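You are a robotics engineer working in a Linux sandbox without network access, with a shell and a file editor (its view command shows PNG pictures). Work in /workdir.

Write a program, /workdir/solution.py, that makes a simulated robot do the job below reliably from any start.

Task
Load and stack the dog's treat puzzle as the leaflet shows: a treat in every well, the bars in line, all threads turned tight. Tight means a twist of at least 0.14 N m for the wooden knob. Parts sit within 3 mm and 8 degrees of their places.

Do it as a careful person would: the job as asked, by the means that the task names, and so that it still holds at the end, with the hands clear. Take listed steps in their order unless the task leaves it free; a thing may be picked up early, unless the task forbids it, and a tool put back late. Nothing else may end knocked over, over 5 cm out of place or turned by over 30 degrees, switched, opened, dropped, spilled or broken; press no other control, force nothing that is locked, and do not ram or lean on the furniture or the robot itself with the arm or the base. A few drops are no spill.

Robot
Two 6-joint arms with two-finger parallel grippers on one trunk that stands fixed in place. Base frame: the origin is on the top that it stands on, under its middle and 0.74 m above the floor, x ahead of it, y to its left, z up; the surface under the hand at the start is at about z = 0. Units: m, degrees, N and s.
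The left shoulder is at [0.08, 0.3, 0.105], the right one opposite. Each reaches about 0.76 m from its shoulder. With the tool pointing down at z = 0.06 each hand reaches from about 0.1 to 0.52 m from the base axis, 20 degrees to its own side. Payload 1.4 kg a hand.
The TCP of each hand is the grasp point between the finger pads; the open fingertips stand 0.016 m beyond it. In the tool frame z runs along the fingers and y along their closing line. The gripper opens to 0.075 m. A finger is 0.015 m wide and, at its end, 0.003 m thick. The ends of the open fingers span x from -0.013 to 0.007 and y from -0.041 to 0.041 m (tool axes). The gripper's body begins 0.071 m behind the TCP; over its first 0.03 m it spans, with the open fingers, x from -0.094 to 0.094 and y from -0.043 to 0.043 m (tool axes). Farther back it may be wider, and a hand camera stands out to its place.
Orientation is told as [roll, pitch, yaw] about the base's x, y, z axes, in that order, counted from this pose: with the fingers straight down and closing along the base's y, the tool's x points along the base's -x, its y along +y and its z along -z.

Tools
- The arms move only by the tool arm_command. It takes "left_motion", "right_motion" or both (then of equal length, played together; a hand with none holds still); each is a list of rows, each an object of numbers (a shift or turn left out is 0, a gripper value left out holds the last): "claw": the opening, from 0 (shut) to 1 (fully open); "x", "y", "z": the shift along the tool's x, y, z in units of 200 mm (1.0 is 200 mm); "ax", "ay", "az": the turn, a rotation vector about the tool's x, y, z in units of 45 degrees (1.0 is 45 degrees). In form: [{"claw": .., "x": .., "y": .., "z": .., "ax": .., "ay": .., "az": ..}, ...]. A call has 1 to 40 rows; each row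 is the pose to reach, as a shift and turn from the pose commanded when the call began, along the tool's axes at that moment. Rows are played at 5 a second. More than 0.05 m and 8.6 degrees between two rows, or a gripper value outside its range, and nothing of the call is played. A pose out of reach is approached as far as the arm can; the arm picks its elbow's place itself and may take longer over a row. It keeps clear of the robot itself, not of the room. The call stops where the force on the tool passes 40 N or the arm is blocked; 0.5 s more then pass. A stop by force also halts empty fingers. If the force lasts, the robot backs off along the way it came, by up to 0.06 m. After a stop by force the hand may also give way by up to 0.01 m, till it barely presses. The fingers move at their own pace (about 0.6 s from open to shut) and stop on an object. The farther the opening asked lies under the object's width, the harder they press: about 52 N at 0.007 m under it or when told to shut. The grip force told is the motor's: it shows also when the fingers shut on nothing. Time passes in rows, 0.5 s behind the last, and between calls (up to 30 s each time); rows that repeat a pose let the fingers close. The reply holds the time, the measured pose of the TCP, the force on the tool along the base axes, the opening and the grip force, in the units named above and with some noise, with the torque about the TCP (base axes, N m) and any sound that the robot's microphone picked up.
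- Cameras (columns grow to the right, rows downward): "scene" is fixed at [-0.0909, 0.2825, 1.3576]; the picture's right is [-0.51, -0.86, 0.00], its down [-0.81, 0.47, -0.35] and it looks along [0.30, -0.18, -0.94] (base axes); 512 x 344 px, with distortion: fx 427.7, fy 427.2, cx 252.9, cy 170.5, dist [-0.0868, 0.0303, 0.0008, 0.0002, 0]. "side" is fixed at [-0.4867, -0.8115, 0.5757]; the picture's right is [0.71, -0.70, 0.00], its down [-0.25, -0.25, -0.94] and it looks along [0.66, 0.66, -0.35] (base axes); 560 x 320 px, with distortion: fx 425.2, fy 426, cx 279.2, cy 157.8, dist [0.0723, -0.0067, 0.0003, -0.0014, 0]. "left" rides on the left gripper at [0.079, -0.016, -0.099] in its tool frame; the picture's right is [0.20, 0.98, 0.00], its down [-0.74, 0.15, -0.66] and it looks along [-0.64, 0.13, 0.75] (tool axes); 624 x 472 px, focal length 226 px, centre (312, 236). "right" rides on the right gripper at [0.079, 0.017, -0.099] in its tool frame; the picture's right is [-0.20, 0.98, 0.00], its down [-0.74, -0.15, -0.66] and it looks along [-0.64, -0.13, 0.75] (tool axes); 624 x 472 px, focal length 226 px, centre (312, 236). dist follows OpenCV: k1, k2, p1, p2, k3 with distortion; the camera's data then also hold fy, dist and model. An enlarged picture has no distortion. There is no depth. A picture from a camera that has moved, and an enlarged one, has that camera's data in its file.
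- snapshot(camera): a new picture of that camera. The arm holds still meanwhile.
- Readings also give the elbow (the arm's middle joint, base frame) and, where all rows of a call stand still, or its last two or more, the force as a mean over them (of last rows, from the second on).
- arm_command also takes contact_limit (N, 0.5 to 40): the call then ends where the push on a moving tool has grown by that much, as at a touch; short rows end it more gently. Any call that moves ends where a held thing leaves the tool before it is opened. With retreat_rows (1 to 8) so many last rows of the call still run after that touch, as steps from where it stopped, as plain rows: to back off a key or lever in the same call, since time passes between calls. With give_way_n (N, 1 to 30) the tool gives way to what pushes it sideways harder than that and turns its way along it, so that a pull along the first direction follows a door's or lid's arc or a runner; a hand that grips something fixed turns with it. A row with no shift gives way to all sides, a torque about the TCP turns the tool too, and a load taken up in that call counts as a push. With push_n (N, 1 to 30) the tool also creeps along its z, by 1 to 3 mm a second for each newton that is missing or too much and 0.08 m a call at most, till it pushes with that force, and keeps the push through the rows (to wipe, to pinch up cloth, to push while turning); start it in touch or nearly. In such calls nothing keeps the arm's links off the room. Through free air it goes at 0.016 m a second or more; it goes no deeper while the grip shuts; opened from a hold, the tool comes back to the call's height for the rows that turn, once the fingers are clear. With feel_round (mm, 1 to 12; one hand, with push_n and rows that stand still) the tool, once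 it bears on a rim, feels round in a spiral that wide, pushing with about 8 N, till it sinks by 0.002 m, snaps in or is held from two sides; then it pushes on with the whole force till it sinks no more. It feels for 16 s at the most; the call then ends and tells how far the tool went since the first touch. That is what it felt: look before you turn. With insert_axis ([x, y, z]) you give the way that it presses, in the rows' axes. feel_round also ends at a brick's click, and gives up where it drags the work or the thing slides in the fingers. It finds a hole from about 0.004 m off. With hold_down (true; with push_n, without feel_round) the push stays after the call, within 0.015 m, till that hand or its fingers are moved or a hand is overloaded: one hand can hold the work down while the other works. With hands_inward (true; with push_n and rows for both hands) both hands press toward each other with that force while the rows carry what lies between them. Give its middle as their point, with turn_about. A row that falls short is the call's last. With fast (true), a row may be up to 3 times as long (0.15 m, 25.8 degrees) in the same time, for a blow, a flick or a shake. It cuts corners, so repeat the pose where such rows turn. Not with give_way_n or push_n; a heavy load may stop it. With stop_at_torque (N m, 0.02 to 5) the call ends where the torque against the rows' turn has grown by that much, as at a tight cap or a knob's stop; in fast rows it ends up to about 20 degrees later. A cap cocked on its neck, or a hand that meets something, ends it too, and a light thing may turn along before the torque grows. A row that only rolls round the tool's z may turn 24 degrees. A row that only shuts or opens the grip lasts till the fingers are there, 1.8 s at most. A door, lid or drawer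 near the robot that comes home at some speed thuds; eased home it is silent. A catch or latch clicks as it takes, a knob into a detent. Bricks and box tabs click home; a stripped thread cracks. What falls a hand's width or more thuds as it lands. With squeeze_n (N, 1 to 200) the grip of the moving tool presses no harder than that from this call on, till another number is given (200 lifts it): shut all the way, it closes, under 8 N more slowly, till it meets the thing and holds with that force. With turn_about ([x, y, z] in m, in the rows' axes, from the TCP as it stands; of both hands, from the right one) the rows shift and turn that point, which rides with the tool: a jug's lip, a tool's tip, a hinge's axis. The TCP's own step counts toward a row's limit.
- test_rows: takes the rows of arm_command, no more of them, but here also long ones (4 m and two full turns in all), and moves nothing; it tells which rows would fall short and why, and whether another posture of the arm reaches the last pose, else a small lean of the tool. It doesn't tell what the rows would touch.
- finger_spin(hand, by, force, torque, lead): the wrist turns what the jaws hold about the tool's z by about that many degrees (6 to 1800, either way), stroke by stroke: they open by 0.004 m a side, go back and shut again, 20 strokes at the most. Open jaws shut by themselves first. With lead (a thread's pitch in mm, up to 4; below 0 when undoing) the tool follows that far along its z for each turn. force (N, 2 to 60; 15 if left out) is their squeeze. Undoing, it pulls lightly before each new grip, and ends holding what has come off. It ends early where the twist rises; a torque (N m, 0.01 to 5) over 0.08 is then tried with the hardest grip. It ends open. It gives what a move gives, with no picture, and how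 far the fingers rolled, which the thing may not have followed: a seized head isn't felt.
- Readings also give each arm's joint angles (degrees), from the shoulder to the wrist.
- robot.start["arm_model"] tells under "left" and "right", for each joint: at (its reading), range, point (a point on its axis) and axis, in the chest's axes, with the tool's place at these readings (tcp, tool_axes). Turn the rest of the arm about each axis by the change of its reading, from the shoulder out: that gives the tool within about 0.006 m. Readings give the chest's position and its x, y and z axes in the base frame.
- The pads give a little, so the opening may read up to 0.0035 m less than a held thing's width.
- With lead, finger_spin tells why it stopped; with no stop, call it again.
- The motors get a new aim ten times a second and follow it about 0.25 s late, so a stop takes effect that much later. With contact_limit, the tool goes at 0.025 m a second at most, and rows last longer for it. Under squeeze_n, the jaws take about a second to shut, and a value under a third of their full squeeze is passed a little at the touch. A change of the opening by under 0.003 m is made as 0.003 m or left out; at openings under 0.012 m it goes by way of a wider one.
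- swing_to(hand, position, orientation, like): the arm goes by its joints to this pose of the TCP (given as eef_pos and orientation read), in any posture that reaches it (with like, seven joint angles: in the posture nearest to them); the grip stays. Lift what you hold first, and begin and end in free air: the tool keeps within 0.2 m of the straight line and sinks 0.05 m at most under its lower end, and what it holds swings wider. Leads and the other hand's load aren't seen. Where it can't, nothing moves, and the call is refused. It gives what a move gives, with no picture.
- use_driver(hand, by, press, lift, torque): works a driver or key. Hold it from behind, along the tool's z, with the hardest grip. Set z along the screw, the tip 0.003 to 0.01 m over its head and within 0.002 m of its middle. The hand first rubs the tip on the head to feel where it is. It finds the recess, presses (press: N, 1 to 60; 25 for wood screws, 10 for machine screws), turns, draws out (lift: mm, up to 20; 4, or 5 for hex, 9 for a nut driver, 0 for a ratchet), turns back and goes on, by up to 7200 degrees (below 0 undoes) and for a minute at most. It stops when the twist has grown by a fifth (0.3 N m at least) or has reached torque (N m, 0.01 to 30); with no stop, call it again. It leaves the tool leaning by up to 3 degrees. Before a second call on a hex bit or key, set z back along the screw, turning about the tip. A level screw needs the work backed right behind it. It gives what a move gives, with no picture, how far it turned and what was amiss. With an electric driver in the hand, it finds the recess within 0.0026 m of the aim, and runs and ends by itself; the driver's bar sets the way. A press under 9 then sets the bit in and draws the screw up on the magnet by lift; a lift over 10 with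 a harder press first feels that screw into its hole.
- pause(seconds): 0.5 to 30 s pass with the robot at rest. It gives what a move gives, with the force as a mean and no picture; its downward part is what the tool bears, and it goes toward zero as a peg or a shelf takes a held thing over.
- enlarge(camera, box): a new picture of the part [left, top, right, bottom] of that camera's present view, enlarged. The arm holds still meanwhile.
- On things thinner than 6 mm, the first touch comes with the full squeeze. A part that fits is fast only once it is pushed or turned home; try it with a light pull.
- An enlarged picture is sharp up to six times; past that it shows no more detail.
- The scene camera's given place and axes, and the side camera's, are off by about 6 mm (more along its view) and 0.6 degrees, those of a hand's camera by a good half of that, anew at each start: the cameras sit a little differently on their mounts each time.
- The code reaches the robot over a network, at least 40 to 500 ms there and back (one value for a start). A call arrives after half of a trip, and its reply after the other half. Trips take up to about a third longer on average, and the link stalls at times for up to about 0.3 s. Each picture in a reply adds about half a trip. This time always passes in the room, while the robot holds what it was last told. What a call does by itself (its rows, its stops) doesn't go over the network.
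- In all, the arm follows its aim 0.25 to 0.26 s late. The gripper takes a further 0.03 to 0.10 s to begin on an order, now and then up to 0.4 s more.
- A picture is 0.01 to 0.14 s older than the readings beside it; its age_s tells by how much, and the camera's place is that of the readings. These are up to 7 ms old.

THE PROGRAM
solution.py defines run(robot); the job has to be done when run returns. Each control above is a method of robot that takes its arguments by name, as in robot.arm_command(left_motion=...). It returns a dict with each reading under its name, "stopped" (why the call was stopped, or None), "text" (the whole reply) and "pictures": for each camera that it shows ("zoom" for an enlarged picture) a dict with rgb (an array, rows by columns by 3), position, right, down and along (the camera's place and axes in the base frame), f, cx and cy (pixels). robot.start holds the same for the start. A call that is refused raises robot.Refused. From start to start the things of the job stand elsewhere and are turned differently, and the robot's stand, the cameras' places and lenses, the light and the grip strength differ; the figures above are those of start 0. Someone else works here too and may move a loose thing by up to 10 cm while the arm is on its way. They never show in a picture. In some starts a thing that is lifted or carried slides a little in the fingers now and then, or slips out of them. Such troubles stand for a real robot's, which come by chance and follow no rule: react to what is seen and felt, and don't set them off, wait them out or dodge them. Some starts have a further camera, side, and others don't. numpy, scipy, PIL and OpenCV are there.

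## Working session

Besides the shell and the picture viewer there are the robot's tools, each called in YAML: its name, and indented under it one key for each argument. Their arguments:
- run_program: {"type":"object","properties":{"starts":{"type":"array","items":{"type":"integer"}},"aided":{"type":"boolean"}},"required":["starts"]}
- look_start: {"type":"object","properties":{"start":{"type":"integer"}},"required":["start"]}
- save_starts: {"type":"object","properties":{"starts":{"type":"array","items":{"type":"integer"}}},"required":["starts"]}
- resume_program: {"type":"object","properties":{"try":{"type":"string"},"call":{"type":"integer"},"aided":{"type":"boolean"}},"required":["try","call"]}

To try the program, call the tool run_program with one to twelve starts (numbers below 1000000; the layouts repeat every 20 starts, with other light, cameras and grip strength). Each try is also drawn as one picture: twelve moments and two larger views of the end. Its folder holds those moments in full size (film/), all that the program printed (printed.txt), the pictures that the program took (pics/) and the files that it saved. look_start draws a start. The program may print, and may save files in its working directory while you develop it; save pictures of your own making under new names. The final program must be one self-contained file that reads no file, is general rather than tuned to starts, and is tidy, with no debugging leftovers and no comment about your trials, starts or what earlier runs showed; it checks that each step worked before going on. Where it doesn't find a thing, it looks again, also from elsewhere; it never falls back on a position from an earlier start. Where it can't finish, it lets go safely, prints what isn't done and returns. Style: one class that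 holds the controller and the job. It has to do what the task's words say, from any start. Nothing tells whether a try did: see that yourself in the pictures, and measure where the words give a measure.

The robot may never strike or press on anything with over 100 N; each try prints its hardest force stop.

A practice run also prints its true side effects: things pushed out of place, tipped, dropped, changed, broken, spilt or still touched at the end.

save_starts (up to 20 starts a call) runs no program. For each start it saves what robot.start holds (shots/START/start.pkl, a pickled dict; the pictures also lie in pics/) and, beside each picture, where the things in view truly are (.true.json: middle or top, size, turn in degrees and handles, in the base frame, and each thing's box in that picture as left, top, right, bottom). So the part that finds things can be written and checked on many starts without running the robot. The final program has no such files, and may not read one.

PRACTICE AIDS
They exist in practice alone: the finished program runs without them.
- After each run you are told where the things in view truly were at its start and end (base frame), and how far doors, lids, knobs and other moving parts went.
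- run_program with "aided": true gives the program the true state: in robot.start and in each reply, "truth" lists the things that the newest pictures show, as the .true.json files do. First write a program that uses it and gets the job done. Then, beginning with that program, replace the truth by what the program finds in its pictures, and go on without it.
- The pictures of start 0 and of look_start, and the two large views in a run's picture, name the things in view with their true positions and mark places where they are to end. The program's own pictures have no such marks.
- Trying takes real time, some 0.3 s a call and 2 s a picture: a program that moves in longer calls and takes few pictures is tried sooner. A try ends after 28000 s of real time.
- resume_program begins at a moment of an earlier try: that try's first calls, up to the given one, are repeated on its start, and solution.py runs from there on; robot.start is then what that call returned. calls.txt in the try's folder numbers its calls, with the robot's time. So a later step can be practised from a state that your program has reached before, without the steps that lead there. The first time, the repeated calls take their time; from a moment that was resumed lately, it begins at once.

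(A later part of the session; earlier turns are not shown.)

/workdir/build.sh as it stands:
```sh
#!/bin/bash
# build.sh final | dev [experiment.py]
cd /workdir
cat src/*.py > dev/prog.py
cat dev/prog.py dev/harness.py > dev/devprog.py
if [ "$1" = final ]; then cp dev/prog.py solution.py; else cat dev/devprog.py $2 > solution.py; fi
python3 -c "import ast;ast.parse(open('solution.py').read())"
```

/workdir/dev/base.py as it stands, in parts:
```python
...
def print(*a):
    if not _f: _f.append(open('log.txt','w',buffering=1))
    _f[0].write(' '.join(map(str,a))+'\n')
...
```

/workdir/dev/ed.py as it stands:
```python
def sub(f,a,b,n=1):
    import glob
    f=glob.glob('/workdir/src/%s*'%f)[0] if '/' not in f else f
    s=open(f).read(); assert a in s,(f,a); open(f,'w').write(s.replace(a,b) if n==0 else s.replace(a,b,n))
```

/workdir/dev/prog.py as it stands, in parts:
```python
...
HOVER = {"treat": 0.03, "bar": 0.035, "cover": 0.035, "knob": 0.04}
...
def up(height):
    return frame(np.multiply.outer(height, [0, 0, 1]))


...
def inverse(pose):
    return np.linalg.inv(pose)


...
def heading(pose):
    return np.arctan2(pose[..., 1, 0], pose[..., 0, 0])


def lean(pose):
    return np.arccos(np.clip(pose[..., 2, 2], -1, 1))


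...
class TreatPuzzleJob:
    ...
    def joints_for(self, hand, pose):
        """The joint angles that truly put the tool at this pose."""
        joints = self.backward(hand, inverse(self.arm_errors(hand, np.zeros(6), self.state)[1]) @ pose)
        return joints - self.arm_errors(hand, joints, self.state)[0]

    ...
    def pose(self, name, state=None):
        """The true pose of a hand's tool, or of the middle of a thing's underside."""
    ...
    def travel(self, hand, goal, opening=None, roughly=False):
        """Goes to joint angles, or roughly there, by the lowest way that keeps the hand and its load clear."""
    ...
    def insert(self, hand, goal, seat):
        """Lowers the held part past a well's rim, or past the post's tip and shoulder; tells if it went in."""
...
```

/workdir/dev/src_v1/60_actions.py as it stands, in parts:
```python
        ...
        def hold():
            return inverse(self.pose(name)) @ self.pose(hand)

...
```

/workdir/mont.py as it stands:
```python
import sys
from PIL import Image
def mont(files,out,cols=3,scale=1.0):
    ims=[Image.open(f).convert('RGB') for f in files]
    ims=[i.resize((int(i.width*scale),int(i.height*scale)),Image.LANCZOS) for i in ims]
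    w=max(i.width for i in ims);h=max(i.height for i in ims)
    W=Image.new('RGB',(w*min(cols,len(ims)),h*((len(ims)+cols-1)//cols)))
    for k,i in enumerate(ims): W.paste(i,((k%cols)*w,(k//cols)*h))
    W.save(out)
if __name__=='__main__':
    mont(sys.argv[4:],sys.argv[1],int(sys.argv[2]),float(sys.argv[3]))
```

```bash
cd /workdir && cat src/60_actions.py src/70_job.py src/99_run.py
```

```text
    # ---- Handling things ----

    def use(self, hand):
        """Gets the other arm out of the way."""
        self.park(HANDS[hand == "left"])

    def hover(self, hand, point, distances):
        self.use(hand)
        self.travel(hand, self.vantage(hand, point, distances), FULL_OPENING, roughly=True)

    def view_from_above(self, hand, names, margin):
        self.hover(hand, self.pose(names[0])[:3, 3], FAR_VIEW if names[0] in LARGE else NEAR_VIEW)
        return self.view_of(hand, names, margin)

    def look_from_above(self, hand, names, margin=0.012):
        """Takes the hand's camera over the first of the things; returns those that it recognises."""
        view = self.view_from_above(hand, names, margin)
        return [name for name in names if self.measure(view, name)]

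    def lose(self, name):
        self.miss(name)
        raise RuntimeError(f"the {name} isn't where it should be")

    def move(self, hand, pose, speed=0.06):
        if not self.straight(hand, pose, speed):
            raise self.halted(hand)

    def gripping(self, hand):
        """Whether the fingers are closed on the thing that they should hold."""
        return self.opening(hand) > GRIPS[SORTS[self.held_by(hand)][0]][0].width * 0.55

    def check_grip(self, hand):
        if not self.gripping(hand):
            raise RuntimeError(f"the {self.held_by(hand)} isn't in the fingers")

    def approach(self, name, hold):
        """Brings the open hand over a thing and measures it there; tells whether the hold still suits."""
        hand, height = hold.hand, HOVER[SORTS[name][0]]
        self.use(hand)
        expected = self.pose(name) @ hold.grasp
        space = self.space(expected, hold.opening, height, name)
        self.travel(hand, self.joints_for(hand, up(height) @ expected), hold.opening)
        self.doubt(name, [2, 2, 0], [0, 0, 3])
        beside = apply(up(0.03) @ self.pose(name), footprint(self.form(name)))
        trays = [tray for tray in self.present() if "tray" in tray and self.distance_to([tray], beside).min() < 0.027]
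        if name not in self.look(hand, [name], 0.02, also=trays):
            if name in BARS:
                self.doubt(name, [3, 3, 8], [10, 6, 3])
            if not self.look_from_above(hand, [name], 0.02):
                self.lose(name)
        target = self.pose(name) @ hold.grasp
        offset = inverse(self.pose(hand)) @ up(height) @ target
        return (np.linalg.norm(offset[:3, 3]) < 0.01 and abs(heading(offset)) < 0.2
                and self.space(target, hold.opening, height, name) > space - 0.2)

    def take(self, name, hold):
        """Lowers the open hand around a thing and grips it."""
        hand, kind = hold.hand, SORTS[name][0]
        target = self.pose(name) @ hold.grasp
        above = up(HOVER[kind] - 0.01) @ target
        if np.linalg.norm((self.pose(hand) - above)[:3, 3]) > 0.025 or self.opening(hand) > hold.opening + 0.004:
            self.travel(hand, self.joints_for(hand, up(0.01) @ above), hold.opening)
        self.move(hand, above)
        self.settle(hand, above, 0.0015)
        self.move(hand, target, 0.035)
        self.settle(hand, target, 0.0012)
        if np.linalg.norm((self.pose(hand) - target)[:3, 3]) > 0.004:
            raise RuntimeError(f"the fingers don't get down around the {name}")
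        closing, offset = self.pose(hand)[:3, 1], (self.pose(hand) - self.pose(name))[:3, 3]
        facing = heading(hold.grasp @ DOWN) if self.kinds[name] == "knob" else 0
        self.arms[hand].source = source = self.pose(name) @ turn("z", facing)
        self.believe(name, frame(closing * (offset @ closing)) @ source, [1, 0.4, 0.7], [2, 2, 1.5], hand)
        self.set_grip(hand, 0, squeeze_n=SQUEEZE[kind])
        self.check_grip(hand)

    def pick(self, name, seat):
        """Takes a part up for its seat; returns the hold and the one to change to, if any."""
        if self.choose_hold(name, seat)[0] < -0.5:
            self.look_from_above(self.nearer_hand(self.pose(name)), [name], 0.02)
        for _ in range(3):
            rating, hold, second = self.choose_hold(name, seat)
            if rating < -1.5:
                self.miss(name)
                raise RuntimeError(f"no hold suits the {name}")
            self.attempts[hold.key] += 0.5
            if self.approach(name, hold):
                break
        self.attempts[hold.key] += 0.5
        self.take(name, hold)
        self.move(hold.hand, up(0.025) @ self.pose(hold.hand))
        self.check_grip(hold.hand)
        return hold, second

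    def carrying(self, hand, goal):
        """The tool's pose that puts the held thing at a goal."""
        return goal @ inverse(self.pose(self.held_by(hand))) @ self.pose(hand)

    def easiest_side(self, hand, goal, drop):
        """The symmetry by which the held thing is best turned at a goal."""
        name = self.held_by(hand)
        sides = self.form(name).symmetries
        tools = self.carrying(hand, goal @ sides)
        eases = np.minimum(self.reach(hand, tools, drop), self.space(tools, self.opening(hand), drop, name) + 0.3)
        return sides[np.argmax(eases - 0.02 * np.abs(self.joints_for(hand, tools)[:, 5]))]

    def sink(self, hand, goal, tries=1):
        """Lowers the held thing to a goal, aiming a little differently each time it catches; tells if it got there."""
        height = 0
        for count in range(tries):
            aim = self.carrying(hand, goal @ turn("z", 2.4 * count) @ frame([0.0005 * np.sqrt(count), 0, 0])
                                @ turn("z", -2.4 * count))
            if count:
                self.move(hand, up(height + 0.004) @ aim)
                self.settle(hand, up(height + 0.004) @ aim, 0.0008)
            self.straight(hand, up(-0.0025) @ aim, 0.02, touching=True)
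            self.check_grip(hand)
            height = self.misfit(self.held_by(hand), goal)[1]
            if height < 0.003:
                return True
        return False

    def release(self, hand, goal, support, rise):
        """Lets go of a thing that has come down at a goal, and draws the hand up."""
        name = self.held_by(hand)
        offset = inverse(goal) @ self.pose(name)
        self.set_grip(hand, max(self.opening(hand) + (0.006 if "treat" in name else 0.016), 0.023))
        resting = goal @ frame(offset[:3, 3] * [1, 1, 0], [0, 0, heading(offset)])
        self.believe(name, resting, [1, 1, 0.3], [0.3, 0.3, 3], support)
        self.arms[hand].load[:] = 0
        self.move(hand, up(rise) @ self.pose(hand))

    def put_down(self, hand, goal):
        """Sets the held thing down in the open."""
        if self.misfit(self.held_by(hand), goal)[0] > 0.008:
            self.travel(hand, self.joints_for(hand, self.carrying(hand, up(0.025) @ goal)))
            self.settle(hand, self.carrying(hand, up(0.023) @ goal), 0.0015)
        self.sink(hand, goal)
        self.release(hand, goal, None, 0.03)

    def sight_in(self, hand):
        """Measures how the part sits in the fingers and where the puzzle stands under it."""
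        name = self.held_by(hand)
        self.check_grip(hand)
        self.doubt(name, [1, 0.1, 1], [0.5, 2, 0.5])
        if not self.look(hand, [name]):
            self.doubt(name, [5, 0.3, 3], [1, 10, 1])
            if not self.look(hand, [name], 0.02):
                raise RuntimeError(f"the {name} has shifted in the fingers")
        self.doubt("base", [0.5, 0.5, 0], [0, 0, 0.3])
        if not self.look(hand, self.landmarks("base")):
            raise RuntimeError("the puzzle isn't where it was")

    def touch_down(self, hand, goal, drop):
        """Stands the held knob on the cover beside the post, which tells exactly how deep it sits in the fingers."""
        spots = frame(np.outer([0.035, -0.035], self.pose("base")[:3, 0])) @ goal
        spot = max(spots, key=lambda spot: self.reach(hand, self.carrying(hand, spot), drop))
        self.move(hand, self.carrying(hand, up(drop) @ spot))
        self.sink(hand, up(-0.004) @ spot)
        states = self.nudged(self.state)
        heights = (inverse(self.pose("base", states)) @ self.pose("knob", states))[:, 2, 3]
        self.observe((heights[None, :-1] - heights[-1]) / NUDGE, [KNOB_SEAT.height - heights[-1]], 0.0002)
        self.move(hand, self.carrying(hand, up(drop) @ spot))

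    def insert(self, hand, goal, seat):
        """Lowers the held part past a well's rim, or past the post's tip and shoulder; tells if it went in."""
        if seat.along:
            if not self.sink(hand, up(0.0065) @ goal):
                return False
            for _ in range(3):
                self.settle(hand, self.carrying(hand, up(0.003) @ goal), 0.0008)
                self.sink(hand, goal)
                if self.misfit(self.held_by(hand), goal)[0] < 0.0011:
                    break
            return True
        if seat.part == "knob":
            return self.sink(hand, up(THREAD_LENGTH) @ goal, 6)
        past_tip, past_shoulder = up(POST_TOP - seat.height - np.array([0.005, 0.018])) @ goal
        return self.sink(hand, past_tip, 2) and self.sink(hand, past_shoulder, 4) and self.sink(hand, goal)

    def place(self, hand, seat):
        """Carries the held part over its seat, measures both there, and lowers it."""
        name, drop = self.held_by(hand), self.drop_of(seat)
        side = self.easiest_side(hand, self.seat_pose(seat), drop)

        def goal(height):
            return up(height) @ self.seat_pose(seat) @ side

        for _ in range(3):
            self.travel(hand, self.beside(hand, self.carrying(hand, goal(drop + 0.004))))
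            self.sight_in(hand)
            if name == "knob":
                self.touch_down(hand, goal(0), drop)
            self.move(hand, self.carrying(hand, goal(drop)))
            self.settle(hand, self.carrying(hand, goal(drop - 0.001)))
            if self.insert(hand, goal(0), seat):
                self.attempts.clear()
                self.release(hand, goal(THREAD_LENGTH if name == "knob" else 0), seat.support, drop)
                return
            self.move(hand, self.carrying(hand, goal(drop + 0.004)), 0.03)
        raise RuntimeError(f"the {name} doesn't go down into its place")

    def set_aside(self, name, holds):
        """Sets a thing down from the first of the holds, where they all suit."""
        spot = self.free_spot(name, holds)
        self.put_down(holds[0].hand, spot @ self.easiest_side(holds[0].hand, spot, 0.03))

    def set_upright(self, name, seat):
        """Takes a toppled part up and sets it down tipped so far that it falls onto its underside."""
        hold = self.pick(name, seat)[0]
        middle = self.pose(name) @ up(self.form(name).rim) @ turn("x", np.sign(hold.grasp[1, 2]) * RIGHTING_TURN)
        self.kinds[name] = SORTS[name][0]
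        self.believe(name, middle @ up(-self.form(name).rim - 0.003), [1, 1, 1], [1, 1, 1], hold.hand)
        self.set_aside(name, [hold._replace(grasp=inverse(self.pose(name)) @ self.pose(hold.hand))])
        self.doubt(name, [4, 4, 0], [0, 0, 10])

    def bring(self, name, seat):
        """Takes a part to its seat, setting it down on the way if the hold has to change; returns the last hand."""
        if not self.upright(name):
            self.set_upright(name, seat)
        hold, second = self.pick(name, seat)
        for _ in range(2):
            if second:
                self.set_aside(name, [hold, second])
                hold, second = self.pick(name, seat)
        self.place(hold.hand, seat)
        return hold.hand

    def straighten(self, name, seat):
        """Turns a bar on the post into line; returns the hand."""
        hold = max(self.holds(name, self.pose(name), HOVER["bar"]), key=lambda hold: hold.ease)._replace(opening=0.072)
        self.approach(name, hold)
        self.take(name, hold)
        goals = self.seat_pose(seat) @ self.form(name).symmetries
        goal = goals[np.abs(heading(inverse(goals) @ self.pose(name))).argmin()]
        self.sink(hold.hand, goal)
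        self.release(hold.hand, goal, seat.support, 0.03)
        return hold.hand

    def inspect(self, hand, name, seat):
        """Looks at a part in its seat; returns the share of the allowed misfit that it takes up."""
        names = [name, seat.support]
        if name not in self.look_from_above(hand, names):
            self.doubt(name, [2.5, 2.5, 2], [10, 10, 15])
            if name not in self.look(hand, names):
                self.lose(name)
        if not self.in_seat(name, seat):
            raise RuntimeError(f"the {name} isn't in its place")
        sideways, _, turned = self.misfit(name, self.seat_pose(seat))
        return 0 if name == "knob" else max(sideways / ALLOWED_SHIFT, turned / ALLOWED_TURN)

    def knob_hold(self):
        """The hand and the most nearly upright tool pose with which the wrist can spin the knob."""
        centre, options = self.seat_pose(KNOB_SEAT)[:3, 3] + [0, 0, 0.026], []
        for hand in HANDS:
            offset = centre - self.arms[hand].foot
            tilts = np.arange(-20, 21.0)
            poses = frame(centre, [0, 0, np.arctan2(offset[1], offset[0])]) @ turn("y", -np.radians(tilts)) @ DOWN
            joints = self.joints_for(hand, poses[:, None] @ turn("z", np.linspace(-1, 1, 9) * HALF_STROKE))
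            ratings = np.minimum(self.joint_room(hand, joints).min(axis=1) - 1.5, 0) * 5 - np.abs(tilts)
            options.append((ratings.max() - self.stretch(hand, poses[0]), hand, poses[ratings.argmax()]))
        return max(options, key=lambda option: option[0])[1:]

    def roll(self, hand, pose, first, last, **options):
        """Rolls the tool about its own axis; a rising angle turns the knob clockwise."""
        waypoints = self.joints_for(hand, pose @ turn("z", np.linspace(first, last, 20)))
        return self.follow(hand, self.eased(hand, waypoints, 0.1), **options)

    def twist(self, hand):
        """The torque against the tool's roll."""
        return -np.dot(self.reply[hand + "_torque"], self.forward(hand, self.arms[hand].joints)[:3, 2])

    def tighten(self, hand, pose):
        """Turns the knob in small steps with a firm grip; returns the twist that it took, less the wrist's friction."""
        self.roll(hand, pose, -0.6, -0.5)
        idle, twist = max(self.twist(hand), 0), 0
        self.set_grip(hand, 0, squeeze_n=SQUEEZE["knob"])
        for angle in -0.5 + np.radians(np.arange(3, 55, 3)):
            self.follow(hand, self.joints_for(hand, pose @ turn("z", [angle] * 3)), touching=True)
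            twist = max(twist, self.twist(hand) - idle)
            if twist > FINAL_TWIST:
                break
        self.set_grip(hand, 0.05)
        return twist

    def screw_down(self):
        """Spins the knob down stroke by stroke and turns it tight; returns the hand and the twist reached."""
        hand, pose = self.knob_hold()

        def roll_to(angle):
            if not self.roll(hand, pose, heading(inverse(pose) @ self.pose(hand)), angle):
                raise RuntimeError(f"the {hand} hand was stopped at the knob")

        self.doubt("base", [1, 1, 0], [0, 0, 1])
        if "knob" not in self.look_from_above(hand, ["knob", "base"]):
            raise RuntimeError("the puzzle isn't where it was")
        hand, pose = self.knob_hold()
        arm = self.arms[hand]
        above = np.clip(self.joints_for(hand, up(0.04) @ pose), arm.limits[0] + 0.03, arm.limits[1] - 0.03)
        self.use(hand)
        self.travel(hand, above, 0.055)
        self.follow(hand, self.eased(hand, np.array([above, self.joints_for(hand, pose)]), 0.04))
        self.settle(hand, pose)
        twist = 0
        for _ in range(20):
            roll_to(-HALF_STROKE)
            self.set_grip(hand, 0, squeeze_n=12)
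            if self.opening(hand) < 0.028:
                break
            free = self.roll(hand, up(-0.003) @ pose, -HALF_STROKE, HALF_STROKE, touching=True, stop_at_torque=0.15)
            self.set_grip(hand, 0.05)
            if not free:
                roll_to(-0.6)
                twist = self.tighten(hand, pose)
                if twist > LEAST_TWIST:
                    break
        self.set_grip(hand, 0.055)
        roll_to(0)
        self.follow(hand, self.eased(hand, np.array([arm.joints, above]), 0.04))
        return hand, twist

    def finish(self):
        """Screws the knob on, and checks that it went down and that the cover stayed in line."""
        hand, twist = self.screw_down()
        self.believe("knob", up(THREAD_LENGTH / 2) @ self.seat_pose(KNOB_SEAT), [0.3, 0.3, 4], [0.5, 0.5, 1], "base")
        self.doubt("red bar", [0.5, 0.5, 0], [0, 0, 5])
        if "knob" not in self.look_from_above(hand, ["knob", "base", "red bar"]):
            del self.seated[KNOB_SEAT]
            self.lose("knob")
        if twist < LEAST_TWIST or self.misfit("knob", self.seat_pose(KNOB_SEAT))[1] > THREAD_LENGTH / 2:
            raise RuntimeError("the knob doesn't screw down")
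        if self.misfit("red bar", self.seat_pose(COVER_SEAT))[2] > 0.8 * ALLOWED_TURN:
            del self.seated[COVER_SEAT]
            raise RuntimeError("the red bar has turned out of line")
        self.tight = True

    # ---- The job ----

    def calibrate(self):
        """Finds where each hand and its camera truly are, from the fingers and from things seen in the survey."""
        if "base" in self.missing:
            raise RuntimeError("the base can't be found")
        for hand in HANDS:
            names = [name for name in self.present() if name in (*BARS, "treat tray")
                     and self.nearer_hand(self.pose(name)) == hand]
            found = self.look_from_above(hand, ["base"], 0.05)
            self.measure(self.view(hand, apply(self.pose(hand), self.visible_edges(None, hand)[:, 0]), 0.01), hand)
            if not found or names and not self.look_from_above(hand, names, 0.03):
                self.forget_all()
                raise RuntimeError(f"the {hand} hand's camera doesn't see what the scene camera saw")
        self.calibrated = True

    def true_up(self, hand, name, seat):
        """Checks a part in its seat, and sets it again while it is off."""
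        for tolerated in (0.6, 0.75):
            if self.inspect(hand, name, seat) < tolerated:
                return
            hand = self.straighten(name, seat) if name in BARS else self.bring(name, seat)
        if self.inspect(hand, name, seat) > 0.9:
            raise RuntimeError(f"the {name} doesn't sit right")

    def fill(self, seat):
        """Gets a fitting part into a seat; one that already lies at the seat comes first."""
        names = [name for name in self.present(self.seated.values()) if name.startswith(seat.part)]
        if not names or "base" in self.missing:
            raise RuntimeError(f"the {'base' if names else seat.part} can't be found")
        names = [name for name in names if self.misfit(name, self.seat_pose(seat))[0] < 0.04] or names
        name = max(names, key=lambda name: self.choose_hold(name, seat)[0])
        if self.in_seat(name, seat):
            self.believe(name, self.pose(name), [1, 1, 0.3], [0.3, 0.3, 3], seat.support)
            hand = self.nearer_hand(self.pose(name))
        else:
            hand = self.bring(name, seat)
        self.true_up(hand, name, seat)
        self.seated[seat] = name

    def keep_in_line(self):
        """Straightens the topmost bar if it has been seen to turn."""
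        for seat, name in self.seated.items():
            if name in self.top_bar() and self.misfit(name, self.seat_pose(seat))[2] > 0.6 * ALLOWED_TURN:
                self.true_up(self.nearer_hand(self.pose(name)), name, seat)

    def let_go(self):
        """Puts back what a hand still holds, and notes what has slipped out."""
        for hand, arm in self.arms.items():
            name = self.held_by(hand)
            if name and self.gripping(hand):
                self.put_down(hand, arm.source)
            elif name:
                self.believe(name, self.pose(name), [1, 1, 1], [1, 1, 1])
                self.miss(name)
                self.set_grip(hand, self.opening(hand) + 0.01)
                for struck in self.top_bar():
                    self.doubt(struck, [0.3, 0.3, 0], [0, 0, 10])
            if self.clearance(self.pose(hand), self.hand_points(self.opening(hand))) < 0.012:
                self.straight(hand, up(0.03) @ self.pose(hand))

    def work(self):
        self.let_go()
        self.survey()
        if not self.calibrated:
            self.calibrate()
        for seat in SEATS:
            if seat not in self.seated:
                self.keep_in_line()
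                self.fill(seat)
        self.finish()

    def run(self):
        """Works until the job is done or one step has failed too often; either way the hands end empty and clear."""
        troubles, setbacks = (RuntimeError, ValueError, self.robot.Refused), Counter()
        while not self.tight and setbacks[len(self.seated)] < MOST_SETBACKS:
            try:
                self.work()
            except troubles as trouble:
                print(f"Setback: {trouble}")
                setbacks[len(self.seated)] += 1
        with suppress(*troubles):
            self.let_go()
        for hand in HANDS:
            with suppress(*troubles):
                self.park(hand)
        undone = [f"placing a {seat.part}" for seat in SEATS if seat not in self.seated] + ["tightening the knob"]
        print("The puzzle is loaded, in line and tight." if self.tight else f"Not done: {', '.join(undone)}.")


def run(robot):
    TreatPuzzleJob(robot).run()
```

```bash
cd /workdir && grep -n -m1 TROUBLE runs/045_start312/log.txt; sed -n 1,60p runs/045_start312/log.txt | grep -v "^  mv.*zzzz" | cut -c1-220 | awk '/TROUBLE/{print; exit} {print}'; echo; sed -n 1,60p runs/046_start316/log.txt | cut -c1-220 | awk '/TROUBLE/{print; exit} {print}' | tail -22; cat A
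```

```text
34:= TROUBLE the blue bar isn't in the fingers @ 97 ['fill', 'fill', 'bring', 'pick', 'take', 'check_grip']
== checkpoint w call 82
> let_go @ 82 t 172.7
  grip 83 l 0.01 -> 0.0099 0.1
> survey @ 83 t 174.1
  mv 84 l 23  [ 57.2 503.  160.8] err [-2.4  0.8  1.2] [ 0.3  0.6 -0.3] F [0.7, 3.2, 1.6] op 0.0099
  see 85 s treat tray 146 q=0.99 [ 382.7 -306.4   -0. ] [0. 6.] moved [ 0.  -0.1 -0.1] vs truth [ 0.7  2.5 -0. ] yaw -90.0 tilt 0
  see 86 s parts tray 174 q=0.95 [375.6 233.7  -0. ] [0.  0.2] moved [-0.   0.3  0. ] 
  see 87 s base 331 q=0.75 [297.8 -27.5  -0.1] [ 0.1 28.9] moved [ 0. -0. -0.] vs truth [-1.2  2.5  0.4] yaw -0.1 tilt 0
  see 88 s yellow bar 248 q=0.98 [463.2 233.5   4.2] [ 0.  90.2] moved [-0.   0.1  0.1] vs truth [-1.8  3.5  0.2] yaw 0.2 tilt 0
  see 89 s red bar 110 q=0.98 [292.8 232.7   3.8] [ 0.  90.3] moved [ 0.   0.1 -0.1] vs truth [-2.2  2.7 -0.2] yaw 0.3 tilt 0
  enter blue bar bar scene 1.23 [280.  56.   0.] [   0. -156.]vs truth [ -1.   5. -16.] yaw -0.0 tilt 32
  see 91 s blue bar 242 q=0.43 [273.9  65.5  12.1] [  17.2 -156.2] moved [ 3.  -8.  -8.7] vs truth [-5.6 11.6 -4.4] yaw -0.2 tilt 32
  see 91 s blue bar 248 q=0.66 [276.6  60.9  14. ] [   5.5 -155.8] moved [ 3.8 -8.6 -0.8] vs truth [-4.2  8.9 -2. ] yaw 0.2 tilt 32
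  see 91 s blue bar 248 q=0.68 [277.1  59.8  11.7] [   4.9 -155.9] moved [ 1.  -3.4  4.1] vs truth [-3.7  7.9 -4.3] yaw 0.1 tilt 32
  see 91 s blue bar 227 q=0.69 [278.3  57.9   6. ] [   3.8 -155.8] moved [-1.8  1.9  6. ] vs truth [ -2.7   6.1 -10.1] yaw 0.2 tilt 32
  see 91 s blue bar 245 q=0.98 [283.5  47.1  16.1] [  32.  -155.5] moved [ 1.6 -3.7  8.5] vs truth [-0.3  1.2 -1.5] yaw 0.5 tilt 32
  see 91 s blue bar 247 q=0.97 [283.2  47.4  16.9] [  32.1 -155.6] moved [0.  0.6 2.1] vs truth [-0.6  1.6 -0.7] yaw 0.4 tilt 32
  see 91 s blue bar 247 q=0.97 [283.   47.7  17.4] [  32.2 -155.6] moved [-1.6  4.6 -3.4] vs truth [-0.8  1.9 -0.3] yaw 0.4 tilt 32
  see 91 s blue bar 245 q=0.98 [283.6  47.1  16.1] [  32.  -155.5] moved [ 1.7 -3.7  8.5] vs truth [-0.2  1.2 -1.5] yaw 0.5 tilt 32
  leaflet foot 0.548 []
== checkpoint s2 call 91
  plan blue bar 0.66 left ease 0.58 turn 0/0 tilt 0 op 0.071 0.5s
> pick blue bar @ 91 t 179.5
  plan blue bar 0.66 left ease 0.58 turn 0/0 tilt 0 op 0.071 0.5s
  plan blue bar 0.66 left ease 0.58 turn 0/0 tilt 0 op 0.071 0.5s
> approach blue bar @ 91 t 179.5
  mv 92 l 24  [282.4  54.6  71.4] err [-2.4  0.9  2.4] [0.  0.1 0. ] F [2.3, -0.7, 0.9] op 0.0714
  see 93 l blue bar 223 q=0.82 [283.9  45.3  17.9] [  32.1 -155.7] moved [ 0.5 -2.   2.3] vs truth [ 0.2 -0.5  0.3] yaw 0.3 tilt 32
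> take blue bar @ 93 t 192.3
  mv 94 l 3  [283.   52.9  63.2] err [-0.6  0.2 -1.1] [0.2 0.2 0.1] F [0.3, -1.0, 1.6] op 0.0714
  mv 95 l 6  [283.   52.9  38.3] err [-1.6 -0.3 -1.3] [-0.1  0.6  0.2] F [0.7, 0.2, 1.4] op 0.0714
  mv 96 l 1  [283.   52.9  36.8] err [-0.2  0.3  0.1] [0.1 0.1 0. ] F [-0.2, 0.3, -0.5] op 0.0714
  grip 97 l 0 -> 0.0219 60.1
= TROUBLE the blue bar isn't in the fingers @ 97 ['fill', 'fill', 'bring', 'pick', 'take', 'check_grip']

  see 81 s blue bar 252 q=0.98 [266.3 137.   14.8] [30.9 20.7] moved [ 1.5  1.6 -0.1] vs truth [-1.7 -0.8  0.2] yaw -0.3 tilt 30
  see 81 s blue bar 219 q=0.98 [267.6 137.5  10.7] [30.5 20.7] moved [ 3.3 -3.6  3. ] vs truth [-0.5 -0.3 -3.8] yaw -0.3 tilt 30
  see 81 s blue bar 221 q=0.42 [268.7 142.4   1.2] [11.  20.7] moved [ 4.7 -5.6  1.2] vs truth [  1.3   1.  -12. ] yaw -0.3 tilt 30
  see 81 s blue bar 251 q=0.42 [263.1 146.4   9.4] [ 8.6 20.6] moved [ 3.2 -6.6  1.7] vs truth [-3.6  1.9 -3.7] yaw -0.4 tilt 30
  see 81 s blue bar 251 q=0.37 [257.7 157.6  14.7] [30.4 20.7] moved [ 1.2 -0.3 -0.1] vs truth [-6.6  9.3  0.2] yaw -0.3 tilt 30
  see 81 s blue bar 252 q=0.37 [256.1 157.7  17.5] [30.8 20.7] moved [ 2.1 -4.8 -3.3] vs truth [-8.3  9.3  3. ] yaw -0.3 tilt 30
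  see 81 s blue bar 219 q=0.98 [267.6 137.5  10.7] [30.6 20.7] moved [ 3.4 -3.6  3. ] vs truth [-0.5 -0.3 -3.9] yaw -0.3 tilt 30
  leaflet foot 0.436 []
== checkpoint s2 call 81
  plan blue bar 0.28 left ease 0.61 turn 0/0 tilt 10 op 0.071 right ease 0.99 turn 0/0 tilt 10 op 0.061 0.5s
> pick blue bar @ 81 t 183.4
  plan blue bar 0.28 left ease 0.61 turn 0/0 tilt 10 op 0.071 right ease 0.99 turn 0/0 tilt 10 op 0.061 0.5s
  plan blue bar 0.28 left ease 0.61 turn 0/0 tilt 10 op 0.071 right ease 0.99 turn 0/0 tilt 10 op 0.061 0.5s
> approach blue bar @ 81 t 183.4
  mv 82 l 19  [263.7 147.3  72.3] err [-1.2  0.4  2. ] [-0.1 -0.2  0.1] F [1.8, -0.2, 1.7] op 0.0708
  see 83 l blue bar 214 q=0.98 [266.8 135.6  15.6] [30.9 20.6] moved [-1.2 -1.5  5. ] vs truth [-1.2 -2.1  1.1] yaw -0.4 tilt 30
  see 83 l parts tray 28 q=0.58 [275.9 328.6  -0.1] [ 0.  -0.2] moved [-0.   1.7  0.2] vs truth [-4.1 -1.4 -0.1] yaw 89.8 tilt 0
> take blue bar @ 83 t 199.5
  mv 84 l 3  [263.3 145.   67.3] err [ 0.3 -0.2 -1.3] [ 0.  -0.1 -0.1] F [-0.6, -0.5, 2.5] op 0.0708
  mv 85 l 6  [263.3 145.1  42.3] err [ 0.1 -0.6 -1.2] [-0.1  0.1  0.1] F [0.5, 0.5, 1.0] op 0.0708
  grip 86 l 0 -> 0.0218 51.7
= TROUBLE the blue bar isn't in the fingers @ 86 ['fill', 'fill', 'bring', 'pick', 'take', 'check_grip']
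#!/bin/bash
# A run from to : log lines between calls
d=/workdir/runs/${1/_/_start}
awk -v a=$2 -v b=$3 '{ if ($1=="mv"||$1=="see"||$1=="grip"||$1=="!!") n=$2; if (n>=a && n<=b) print }' $d/log.txt | sed 's/  */ /g; s/\[ /[/g' | cut -c1-${W:-135}
```

```bash
cd /workdir && ls runs/045_start312/fits | head -30 | tr '\n' ' '; ls runs/045_start312/film; sed -n 34,50p runs/045_start312/log.txt | cut -c1-200; python3 mont.py view/m.png 3 0.8 runs/045_start312/fits/091.jpg runs/045_start312/fits/093.jpg runs/045_start312/fits/10[3-6].jpg
```

```text
085.jpg 086.jpg 087.jpg 088.jpg 089.jpg 091.jpg 093.jpg 101.jpg 102.jpg 103.jpg 104.jpg 105.jpg 142.jpg 143.jpg 144.jpg 145.jpg 146.jpg 183.jpg 184.jpg 185.jpg 186.jpg 187.jpg 224.jpg 225.jpg 226.jpg 227.jpg 228.jpg 265.jpg 266.jpg 267.jpg 00_171s.png
01_192s.png
02_219s.png
03_262s.png
04_296s.png
05_339s.png
06_380s.png
07_434s.png
08_487s.png
09_572s.png
10_634s.png
11_651s.png
= TROUBLE the blue bar isn't in the fingers @ 97 ['fill', 'fill', 'bring', 'pick', 'take', 'check_grip']
== checkpoint w call 97
> let_go @ 97 t 198.9
  grip 98 l 0.0319 -> 0.0318 1.0
  mv 99 l 5  [284.2  53.6  67.1] err [ 1.6 -1.4  3.3] [-0.2 -0.4  0. ] F [-0.2, -0.5, -2.7] op 0.0318
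> survey @ 99 t 202.2
  mv 100 l 24  [ 58.  501.7 160.6] err [-0.8  1.2 -2.1] [-0.4 -0.2  0. ] F [0.7, 0.1, -1.2] op 0.0318
  see 101 s treat tray 146 q=0.99 [ 382.8 -307.6   -0. ] [0. 6.] moved [-0.  -0.  -0.1] vs truth [ 0.8  1.4 -0. ] yaw -90.0 tilt 0
  see 102 s parts tray 174 q=0.99 [375.9 232.6   0. ] [0.  0.2] moved [-0.  0.  0.] vs truth [-4.1  2.6  0. ] yaw -89.8 tilt 0
  see 103 s base 331 q=0.70 [298.8 -30.   -0.1] [ 0.1 28. ] moved [ 0.7 -1.4  0. ] vs truth [-0.2  0.9  0.4] yaw 0.0 tilt 0
  see 104 s yellow bar 248 q=0.98 [463.6 232.4   4.2] [ 0.  90.2] moved [-0.   0.   0.1] vs truth [-1.4  2.4  0.2] yaw 0.2 tilt 0
  see 105 s red bar 110 q=0.98 [293.3 231.6   3.8] [ 0.  90.2] moved [ 0.   0.  -0.1] vs truth [-1.7  1.6 -0.2] yaw 0.2 tilt 0
  leaflet foot 0.548 []
  mv 117 r 29  [222.8 -29.9 117.1] err [-3.3  4.1  0.7] [ 1.  -0.2  1.3] F [-1.5, -3.7, -1.2] op 0.075
  mv 119 r 8  [387.  -49.  127.2] err [-1.6  1.5  2.4] [ 0.5  0.  -0.1] F [2.8, 1.8, 2.4] op 0.075
  mv 121 r 26  [  32.7 -537.7  165.1] err [-0.7 -2.3 -2.3] [ 0.6  0.4 -0.1] F [0.5, -1.6, 2.2] op 0.075
  mv 122 l 24  [200.4 231.5 135.7] err [-1.2 -1.4  0.9] [-0.7 -0.   0.1] F [1.6, -0.9, 1.1] op 0.0747
```

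View /workdir/view/m.png

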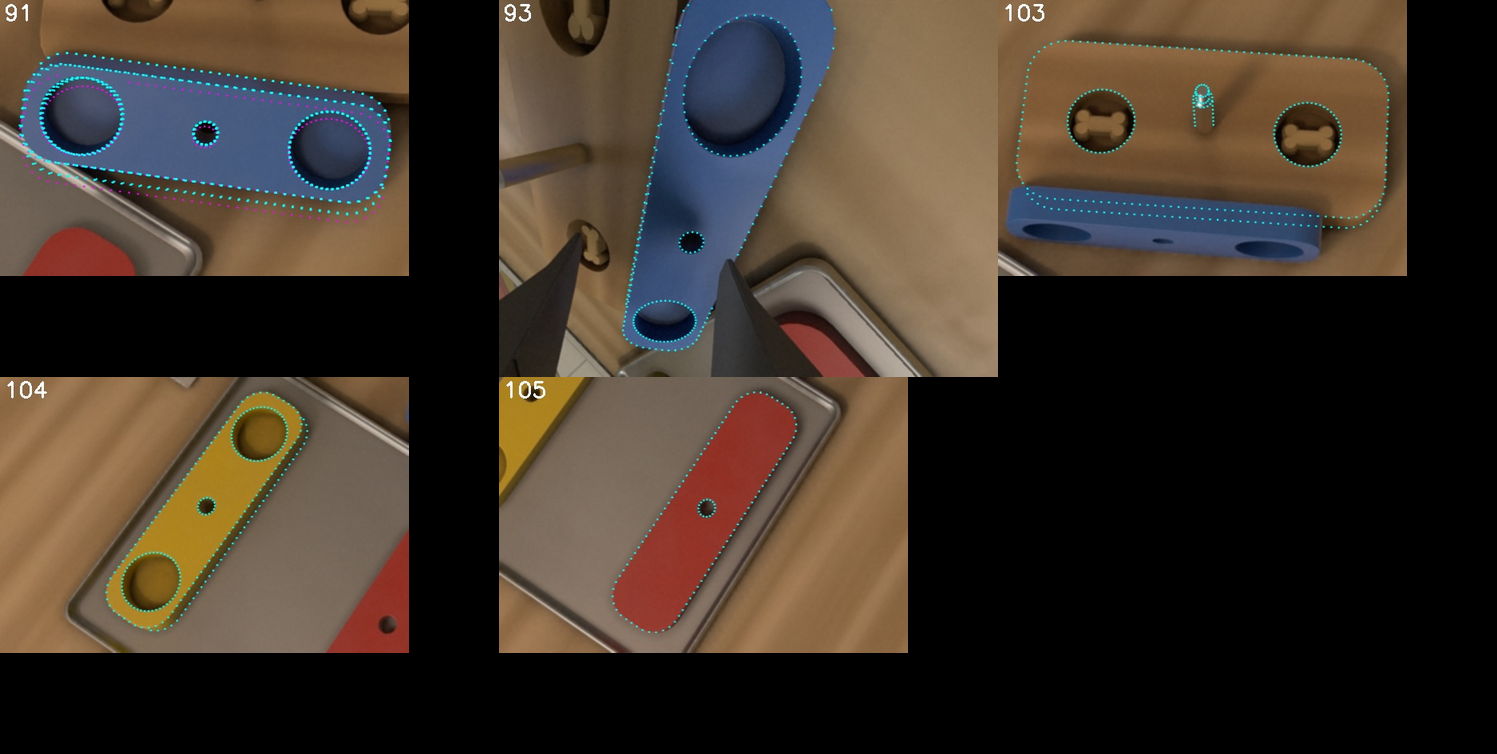

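```bash
cd /workdir && grep -n "" runs/045_start312/calls.txt | sed -n 90,100p | cut -c1-140; cat > dev/e.py <<'EOF'

def run(robot):
    robot.enlarge(camera='left', box=[160,150,470,385])
    for op in (0.066, 0.060, 0.055, 0.05):
        r = robot.arm_command(left_motion=[{'claw': op / 0.075}] * 3)
        print(op, r['left_opening'], r['left_grip_force'], r['left_force'], r['left_orientation'])
        r = robot.enlarge(camera='left', box=[160,150,470,385])
        print([(t['centre'], t['tilt']) for t in r['truth'] if 'blue' in t['name']])
EOF
./build.sh dev dev/e.py
```

```text
90:90 181.2 s enlarge
91:91 183.4 s enlarge
92:92 192.3 s arm_command
93:93 192.4 s enlarge
94:94 194.1 s arm_command
95:95 196.1 s arm_command
96:96 197.1 s arm_command
97:97 198.9 s arm_command
98:98 200.5 s arm_command
99:99 202.2 s arm_command
100:100 207.8 s arm_command
```

resume_program:
  try: "045_start312"
  call: 96
  aided: true

```text
start 312: the program ran to its end; ended at 203 s after 9 calls; force stops 0; side effects: none; picture: runs/049_start312/film.png
truly, at the start (base frame, m): treat puzzle base middle [0.299, -0.03, 0.049], turned 29.0 degrees; beige dog treat middle [0.406, -0.252, 0.011], turned -71.0 degrees; beige dog treat middle [0.305, -0.373, 0.011], turned -4.0 degrees; blue treat bar middle [0.38, 0.23, 0.015], turned -90.0 degrees; brown dog treat middle [0.318, -0.321, 0.011], turned 31.0 degrees; brown dog treat middle [0.297, -0.264, 0.011], turned -168.0 degrees; yellow treat bar middle [0.465, 0.23, 0.015], turned -90.0 degrees; green dog treat middle [0.337, -0.441, 0.007], turned 33.0 degrees; green dog treat middle [0.391, -0.38, 0.011], turned -178.0 degrees; red cover bar middle [0.295, 0.23, 0.011], turned -90.0 degrees;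 wooden knob middle [0.464, -0.3, 0.02], turned 96.0 degrees; dog treat tray middle [0.382, -0.309, 0.007], turned -84.0 degrees; puzzle parts tray middle [0.38, 0.23, 0.007], turned -90.0 degrees; leaflet middle [0.639, -0.051, 0.133], turned -91.0 degrees
truly, at the end (base frame, m): treat puzzle base middle [0.299, -0.03, 0.049], turned 29.0 degrees; beige dog treat middle [0.238, -0.062, 0.018], turned 29.0 degrees; beige dog treat middle [0.359, 0.003, 0.018], turned 29.0 degrees; blue treat bar middle [0.279, 0.053, 0.028], turned 21.0 degrees; brown dog treat middle [0.318, -0.321, 0.011], turned 31.0 degrees; brown dog treat middle [0.297, -0.264, 0.011], turned -168.0 degrees; yellow treat bar middle [0.465, 0.23, 0.015], turned -90.0 degrees; green dog treat middle [0.337, -0.441, 0.007], turned 33.0 degrees; green dog treat middle [0.391, -0.38, 0.011], turned -178.0 degrees; red cover bar middle [0.295, 0.23, 0.011], turned -90.0 degrees; wooden knob middle [0.464, -0.3, 0.02], turned 96.0 degrees; puzzle parts tray middle [0.38, 0.23, 0.007], turned -90.0 degrees; leaflet middle [0.639, -0.051, 0.133], turned -91.0 degrees; dog treat tray middle [0.382, -0.309, 0.007], turned -84.0 degrees
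0.066 0.0663 0.1 [0.4, 0.6, -0.6] [-34.9, -3.9, 24.1]
[([0.276, 0.06, 0.028], 90)]
0.06 0.0603 0.1 [0.8, 0.3, -0.1] [-35.1, -4.1, 24.1]
[([0.278, 0.057, 0.028], 90)]
0.055 0.0552 0.1 [0.5, -0.4, -1.0] [-35.1, -4.1, 24.2]
[([0.278, 0.055, 0.028], 90)]
0.05 0.0504 0.0 [-0.3, 0.5, -0.3] [-35.1, -4.1, 24.1]
[([0.279, 0.053, 0.028], 90)]
```

```bash
cd /workdir && ls runs/049_start312/pics; python3 mont.py view/m.png 3 0.7 $(ls runs/049_start312/pics/*.png | tail -5 | head -3)
```

```text
123_zoom.json
123_zoom.png
125_zoom.json
125_zoom.png
127_zoom.json
127_zoom.png
129_zoom.json
129_zoom.png
132_zoom.json
132_zoom.png
```

View /workdir/view/m.png

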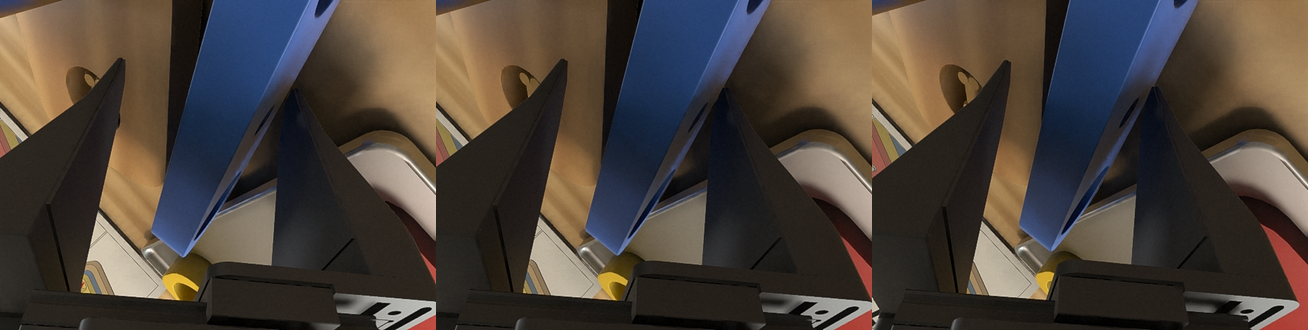

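```bash
cd /workdir && cat dev/ed.py && ls dev && python3 - <<'EOF'
import sys; sys.path.insert(0,'dev')
from ed import sub
sub('60', '''    def approach(self, name, hold):''', '''    def over(self, name, hold, height):
        """The tool's pose for a hold, drawn back along the thing's own axis, since the thing may lean."""
        return self.pose(name) @ up(height) @ hold.grasp

    def approach(self, name, hold):''')
sub('60', '''        expected = self.pose(name) @ hold.grasp
        space = self.space(expected, hold.opening, height, name)
        self.travel(hand, self.joints_for(hand, up(height) @ expected), hold.opening)
''', '''        space = self.space(self.over(name, hold, 0), hold.opening, height, name)
        self.travel(hand, self.joints_for(hand, self.over(name, hold, height)), hold.opening)
''')
sub('60', '''        target = self.pose(name) @ hold.grasp
        offset = inverse(self.pose(hand)) @ up(height) @ target
        return (np.linalg.norm(offset[:3, 3]) < 0.01 and abs(heading(offset)) < 0.2
                and self.space(target, hold.opening, height, name) > space - 0.2)
''', '''        offset = inverse(self.pose(hand)) @ self.over(name, hold, height)
        return (np.linalg.norm(offset[:3, 3]) < 0.01 and abs(heading(offset)) < 0.2
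                and self.space(self.over(name, hold, 0), hold.opening, height, name) > space - 0.2)
''')
sub('60', '''        target = self.pose(name) @ hold.grasp
        above = up(HOVER[kind] - 0.01) @ target
''', '''        target, above = self.over(name, hold, np.array([0, HOVER[kind] - 0.01]))
''')
EOF
./build.sh dev dev/r.py
```

```text
def sub(f,a,b,n=1):
    import glob
    f=glob.glob('/workdir/src/%s*'%f)[0] if '/' not in f else f
    s=open(f).read(); assert a in s,(f,a); open(f,'w').write(s.replace(a,b) if n==0 else s.replace(a,b,n))
a2.py
a3.py
a4.py
a5.py
acc.py
b1.py
b2.py
b3.py
base.py
c1.py
cal.pkl
cands0.pkl
cands1.pkl
cr.py
d1.py
d2.py
d3.py
d4.py
d5.py
d6.py
devprog.py
drag.py
drop.py
drop2.py
drop3.py
e.py
e1.py
e2.py
e3.py
e4.py
e5.py
e6.py
e7.py
ed.py
exp.py
final_027.py
final_031.py
final_036.py
final_041.py
fr.py
harness.py
kin.py
m1.py
m10.py
m11.py
m2.py
m3.py
m4.py
m5.py
m6.py
m7.py
m8.py
m9.py
meas.py
oldprog.py
p1.py
prog.py
q1.py
r.py
src_025
src_027
src_031
src_036
src_041
src_v1
t1.py
t2.py
t3.py
t4.py
t5.py
t6.py
```

resume_program:
  try: "042_start312"
  call: 82
  aided: true

```text
start 312: the program ran to its end; ended at 238 s after 32 calls; force stops 0; side effects: none; picture: runs/050_start312/film.png
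truly, at the start (base frame, m): treat puzzle base middle [0.299, -0.03, 0.049], turned 29.0 degrees; beige dog treat middle [0.406, -0.252, 0.011], turned -71.0 degrees; beige dog treat middle [0.305, -0.373, 0.011], turned -4.0 degrees; blue treat bar middle [0.38, 0.23, 0.015], turned -90.0 degrees; brown dog treat middle [0.318, -0.321, 0.011], turned 31.0 degrees; brown dog treat middle [0.297, -0.264, 0.011], turned -168.0 degrees; yellow treat bar middle [0.465, 0.23, 0.015], turned -90.0 degrees; green dog treat middle [0.337, -0.441, 0.007], turned 33.0 degrees; green dog treat middle [0.391, -0.38, 0.011], turned -178.0 degrees; red cover bar middle [0.295, 0.23, 0.011], turned -90.0 degrees; wooden knob middle [0.464, -0.3, 0.02], turned 96.0 degrees; dog treat tray middle [0.382, -0.309, 0.007], turned -84.0 degrees; puzzle parts tray middle [0.38, 0.23, 0.007], turned -90.0 degrees; leaflet middle [0.639, -0.051, 0.133], turned -91.0 degrees
truly, at the end (base frame, m): treat puzzle base middle [0.299, -0.03, 0.049], turned 29.0 degrees; beige dog treat middle [0.238, -0.062, 0.018], turned 29.0 degrees; beige dog treat middle [0.359, 0.003, 0.018], turned 29.0 degrees; blue treat bar middle [0.298, -0.03, 0.039], turned -151.0 degrees; brown dog treat middle [0.318, -0.321, 0.011], turned 31.0 degrees; brown dog treat middle [0.297, -0.264, 0.011], turned -168.0 degrees; yellow treat bar middle [0.465, 0.23, 0.015], turned -90.0 degrees; green dog treat middle [0.337, -0.441, 0.007], turned 33.0 degrees; green dog treat middle [0.391, -0.38, 0.011], turned -178.0 degrees; red cover bar middle [0.295, 0.23, 0.011], turned -90.0 degrees; wooden knob middle [0.464, -0.3, 0.02], turned 96.0 degrees; dog treat tray middle [0.382, -0.309, 0.007], turned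 -84.0 degrees; puzzle parts tray middle [0.38, 0.23, 0.007], turned -90.0 degrees
only 312 blue bar
The puzzle is loaded, in line and tight.
```

resume_program:
  try: "042_start316"
  call: 72
  aided: true

```text
start 316: the program ran to its end; ended at 268 s after 39 calls; force stops 0; side effects: none; picture: runs/051_start316/film.png
truly, at the start (base frame, m): treat puzzle base middle [0.27, 0.055, 0.049], turned 21.0 degrees; beige dog treat middle [0.291, -0.211, 0.011], turned 164.0 degrees; beige dog treat middle [0.276, -0.299, 0.011], turned -93.0 degrees; blue treat bar middle [0.28, 0.33, 0.015], turned -90.0 degrees; brown dog treat middle [0.193, -0.158, 0.011], turned 87.0 degrees; brown dog treat middle [0.271, -0.107, 0.007], turned 122.0 degrees; yellow treat bar middle [0.365, 0.33, 0.015], turned -90.0 degrees; green dog treat middle [0.248, -0.179, 0.011], turned -95.0 degrees; green dog treat middle [0.335, -0.347, 0.007], turned -68.0 degrees; red cover bar middle [0.195, 0.33, 0.011], turned -90.0 degrees; wooden knob middle [0.352, -0.225, 0.02], turned 90.0 degrees; puzzle parts tray middle [0.28, 0.33, 0.007], turned -90.0 degrees; dog treat tray middle [0.27, -0.225, 0.007], turned -90.0 degrees; leaflet middle [0.533, 0.043, 0.133], turned -90.0 degrees
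truly, at the end (base frame, m): treat puzzle base middle [0.27, 0.055, 0.049], turned 21.0 degrees; beige dog treat middle [0.334, 0.079, 0.018], turned -159.0 degrees; beige dog treat middle [0.207, 0.031, 0.018], turned -159.0 degrees; blue treat bar middle [0.27, 0.056, 0.039], turned -159.0 degrees; brown dog treat middle [0.193, -0.158, 0.011], turned 88.0 degrees; brown dog treat middle [0.271, -0.107, 0.007], turned 122.0 degrees; yellow treat bar middle [0.365, 0.33, 0.015], turned -90.0 degrees; green dog treat middle [0.248, -0.179, 0.011], turned -95.0 degrees; green dog treat middle [0.335, -0.347, 0.007], turned -68.0 degrees; red cover bar middle [0.195, 0.33, 0.011], turned -90.0 degrees; wooden knob middle [0.352, -0.225, 0.02], turned 90.0 degrees; puzzle parts tray middle [0.28, 0.33, 0.007], turned -90.0 degrees; dog treat tray middle [0.27, -0.225, 0.007], turned -90.0 degrees
only 316 blue bar
The puzzle is loaded, in line and tight.
```

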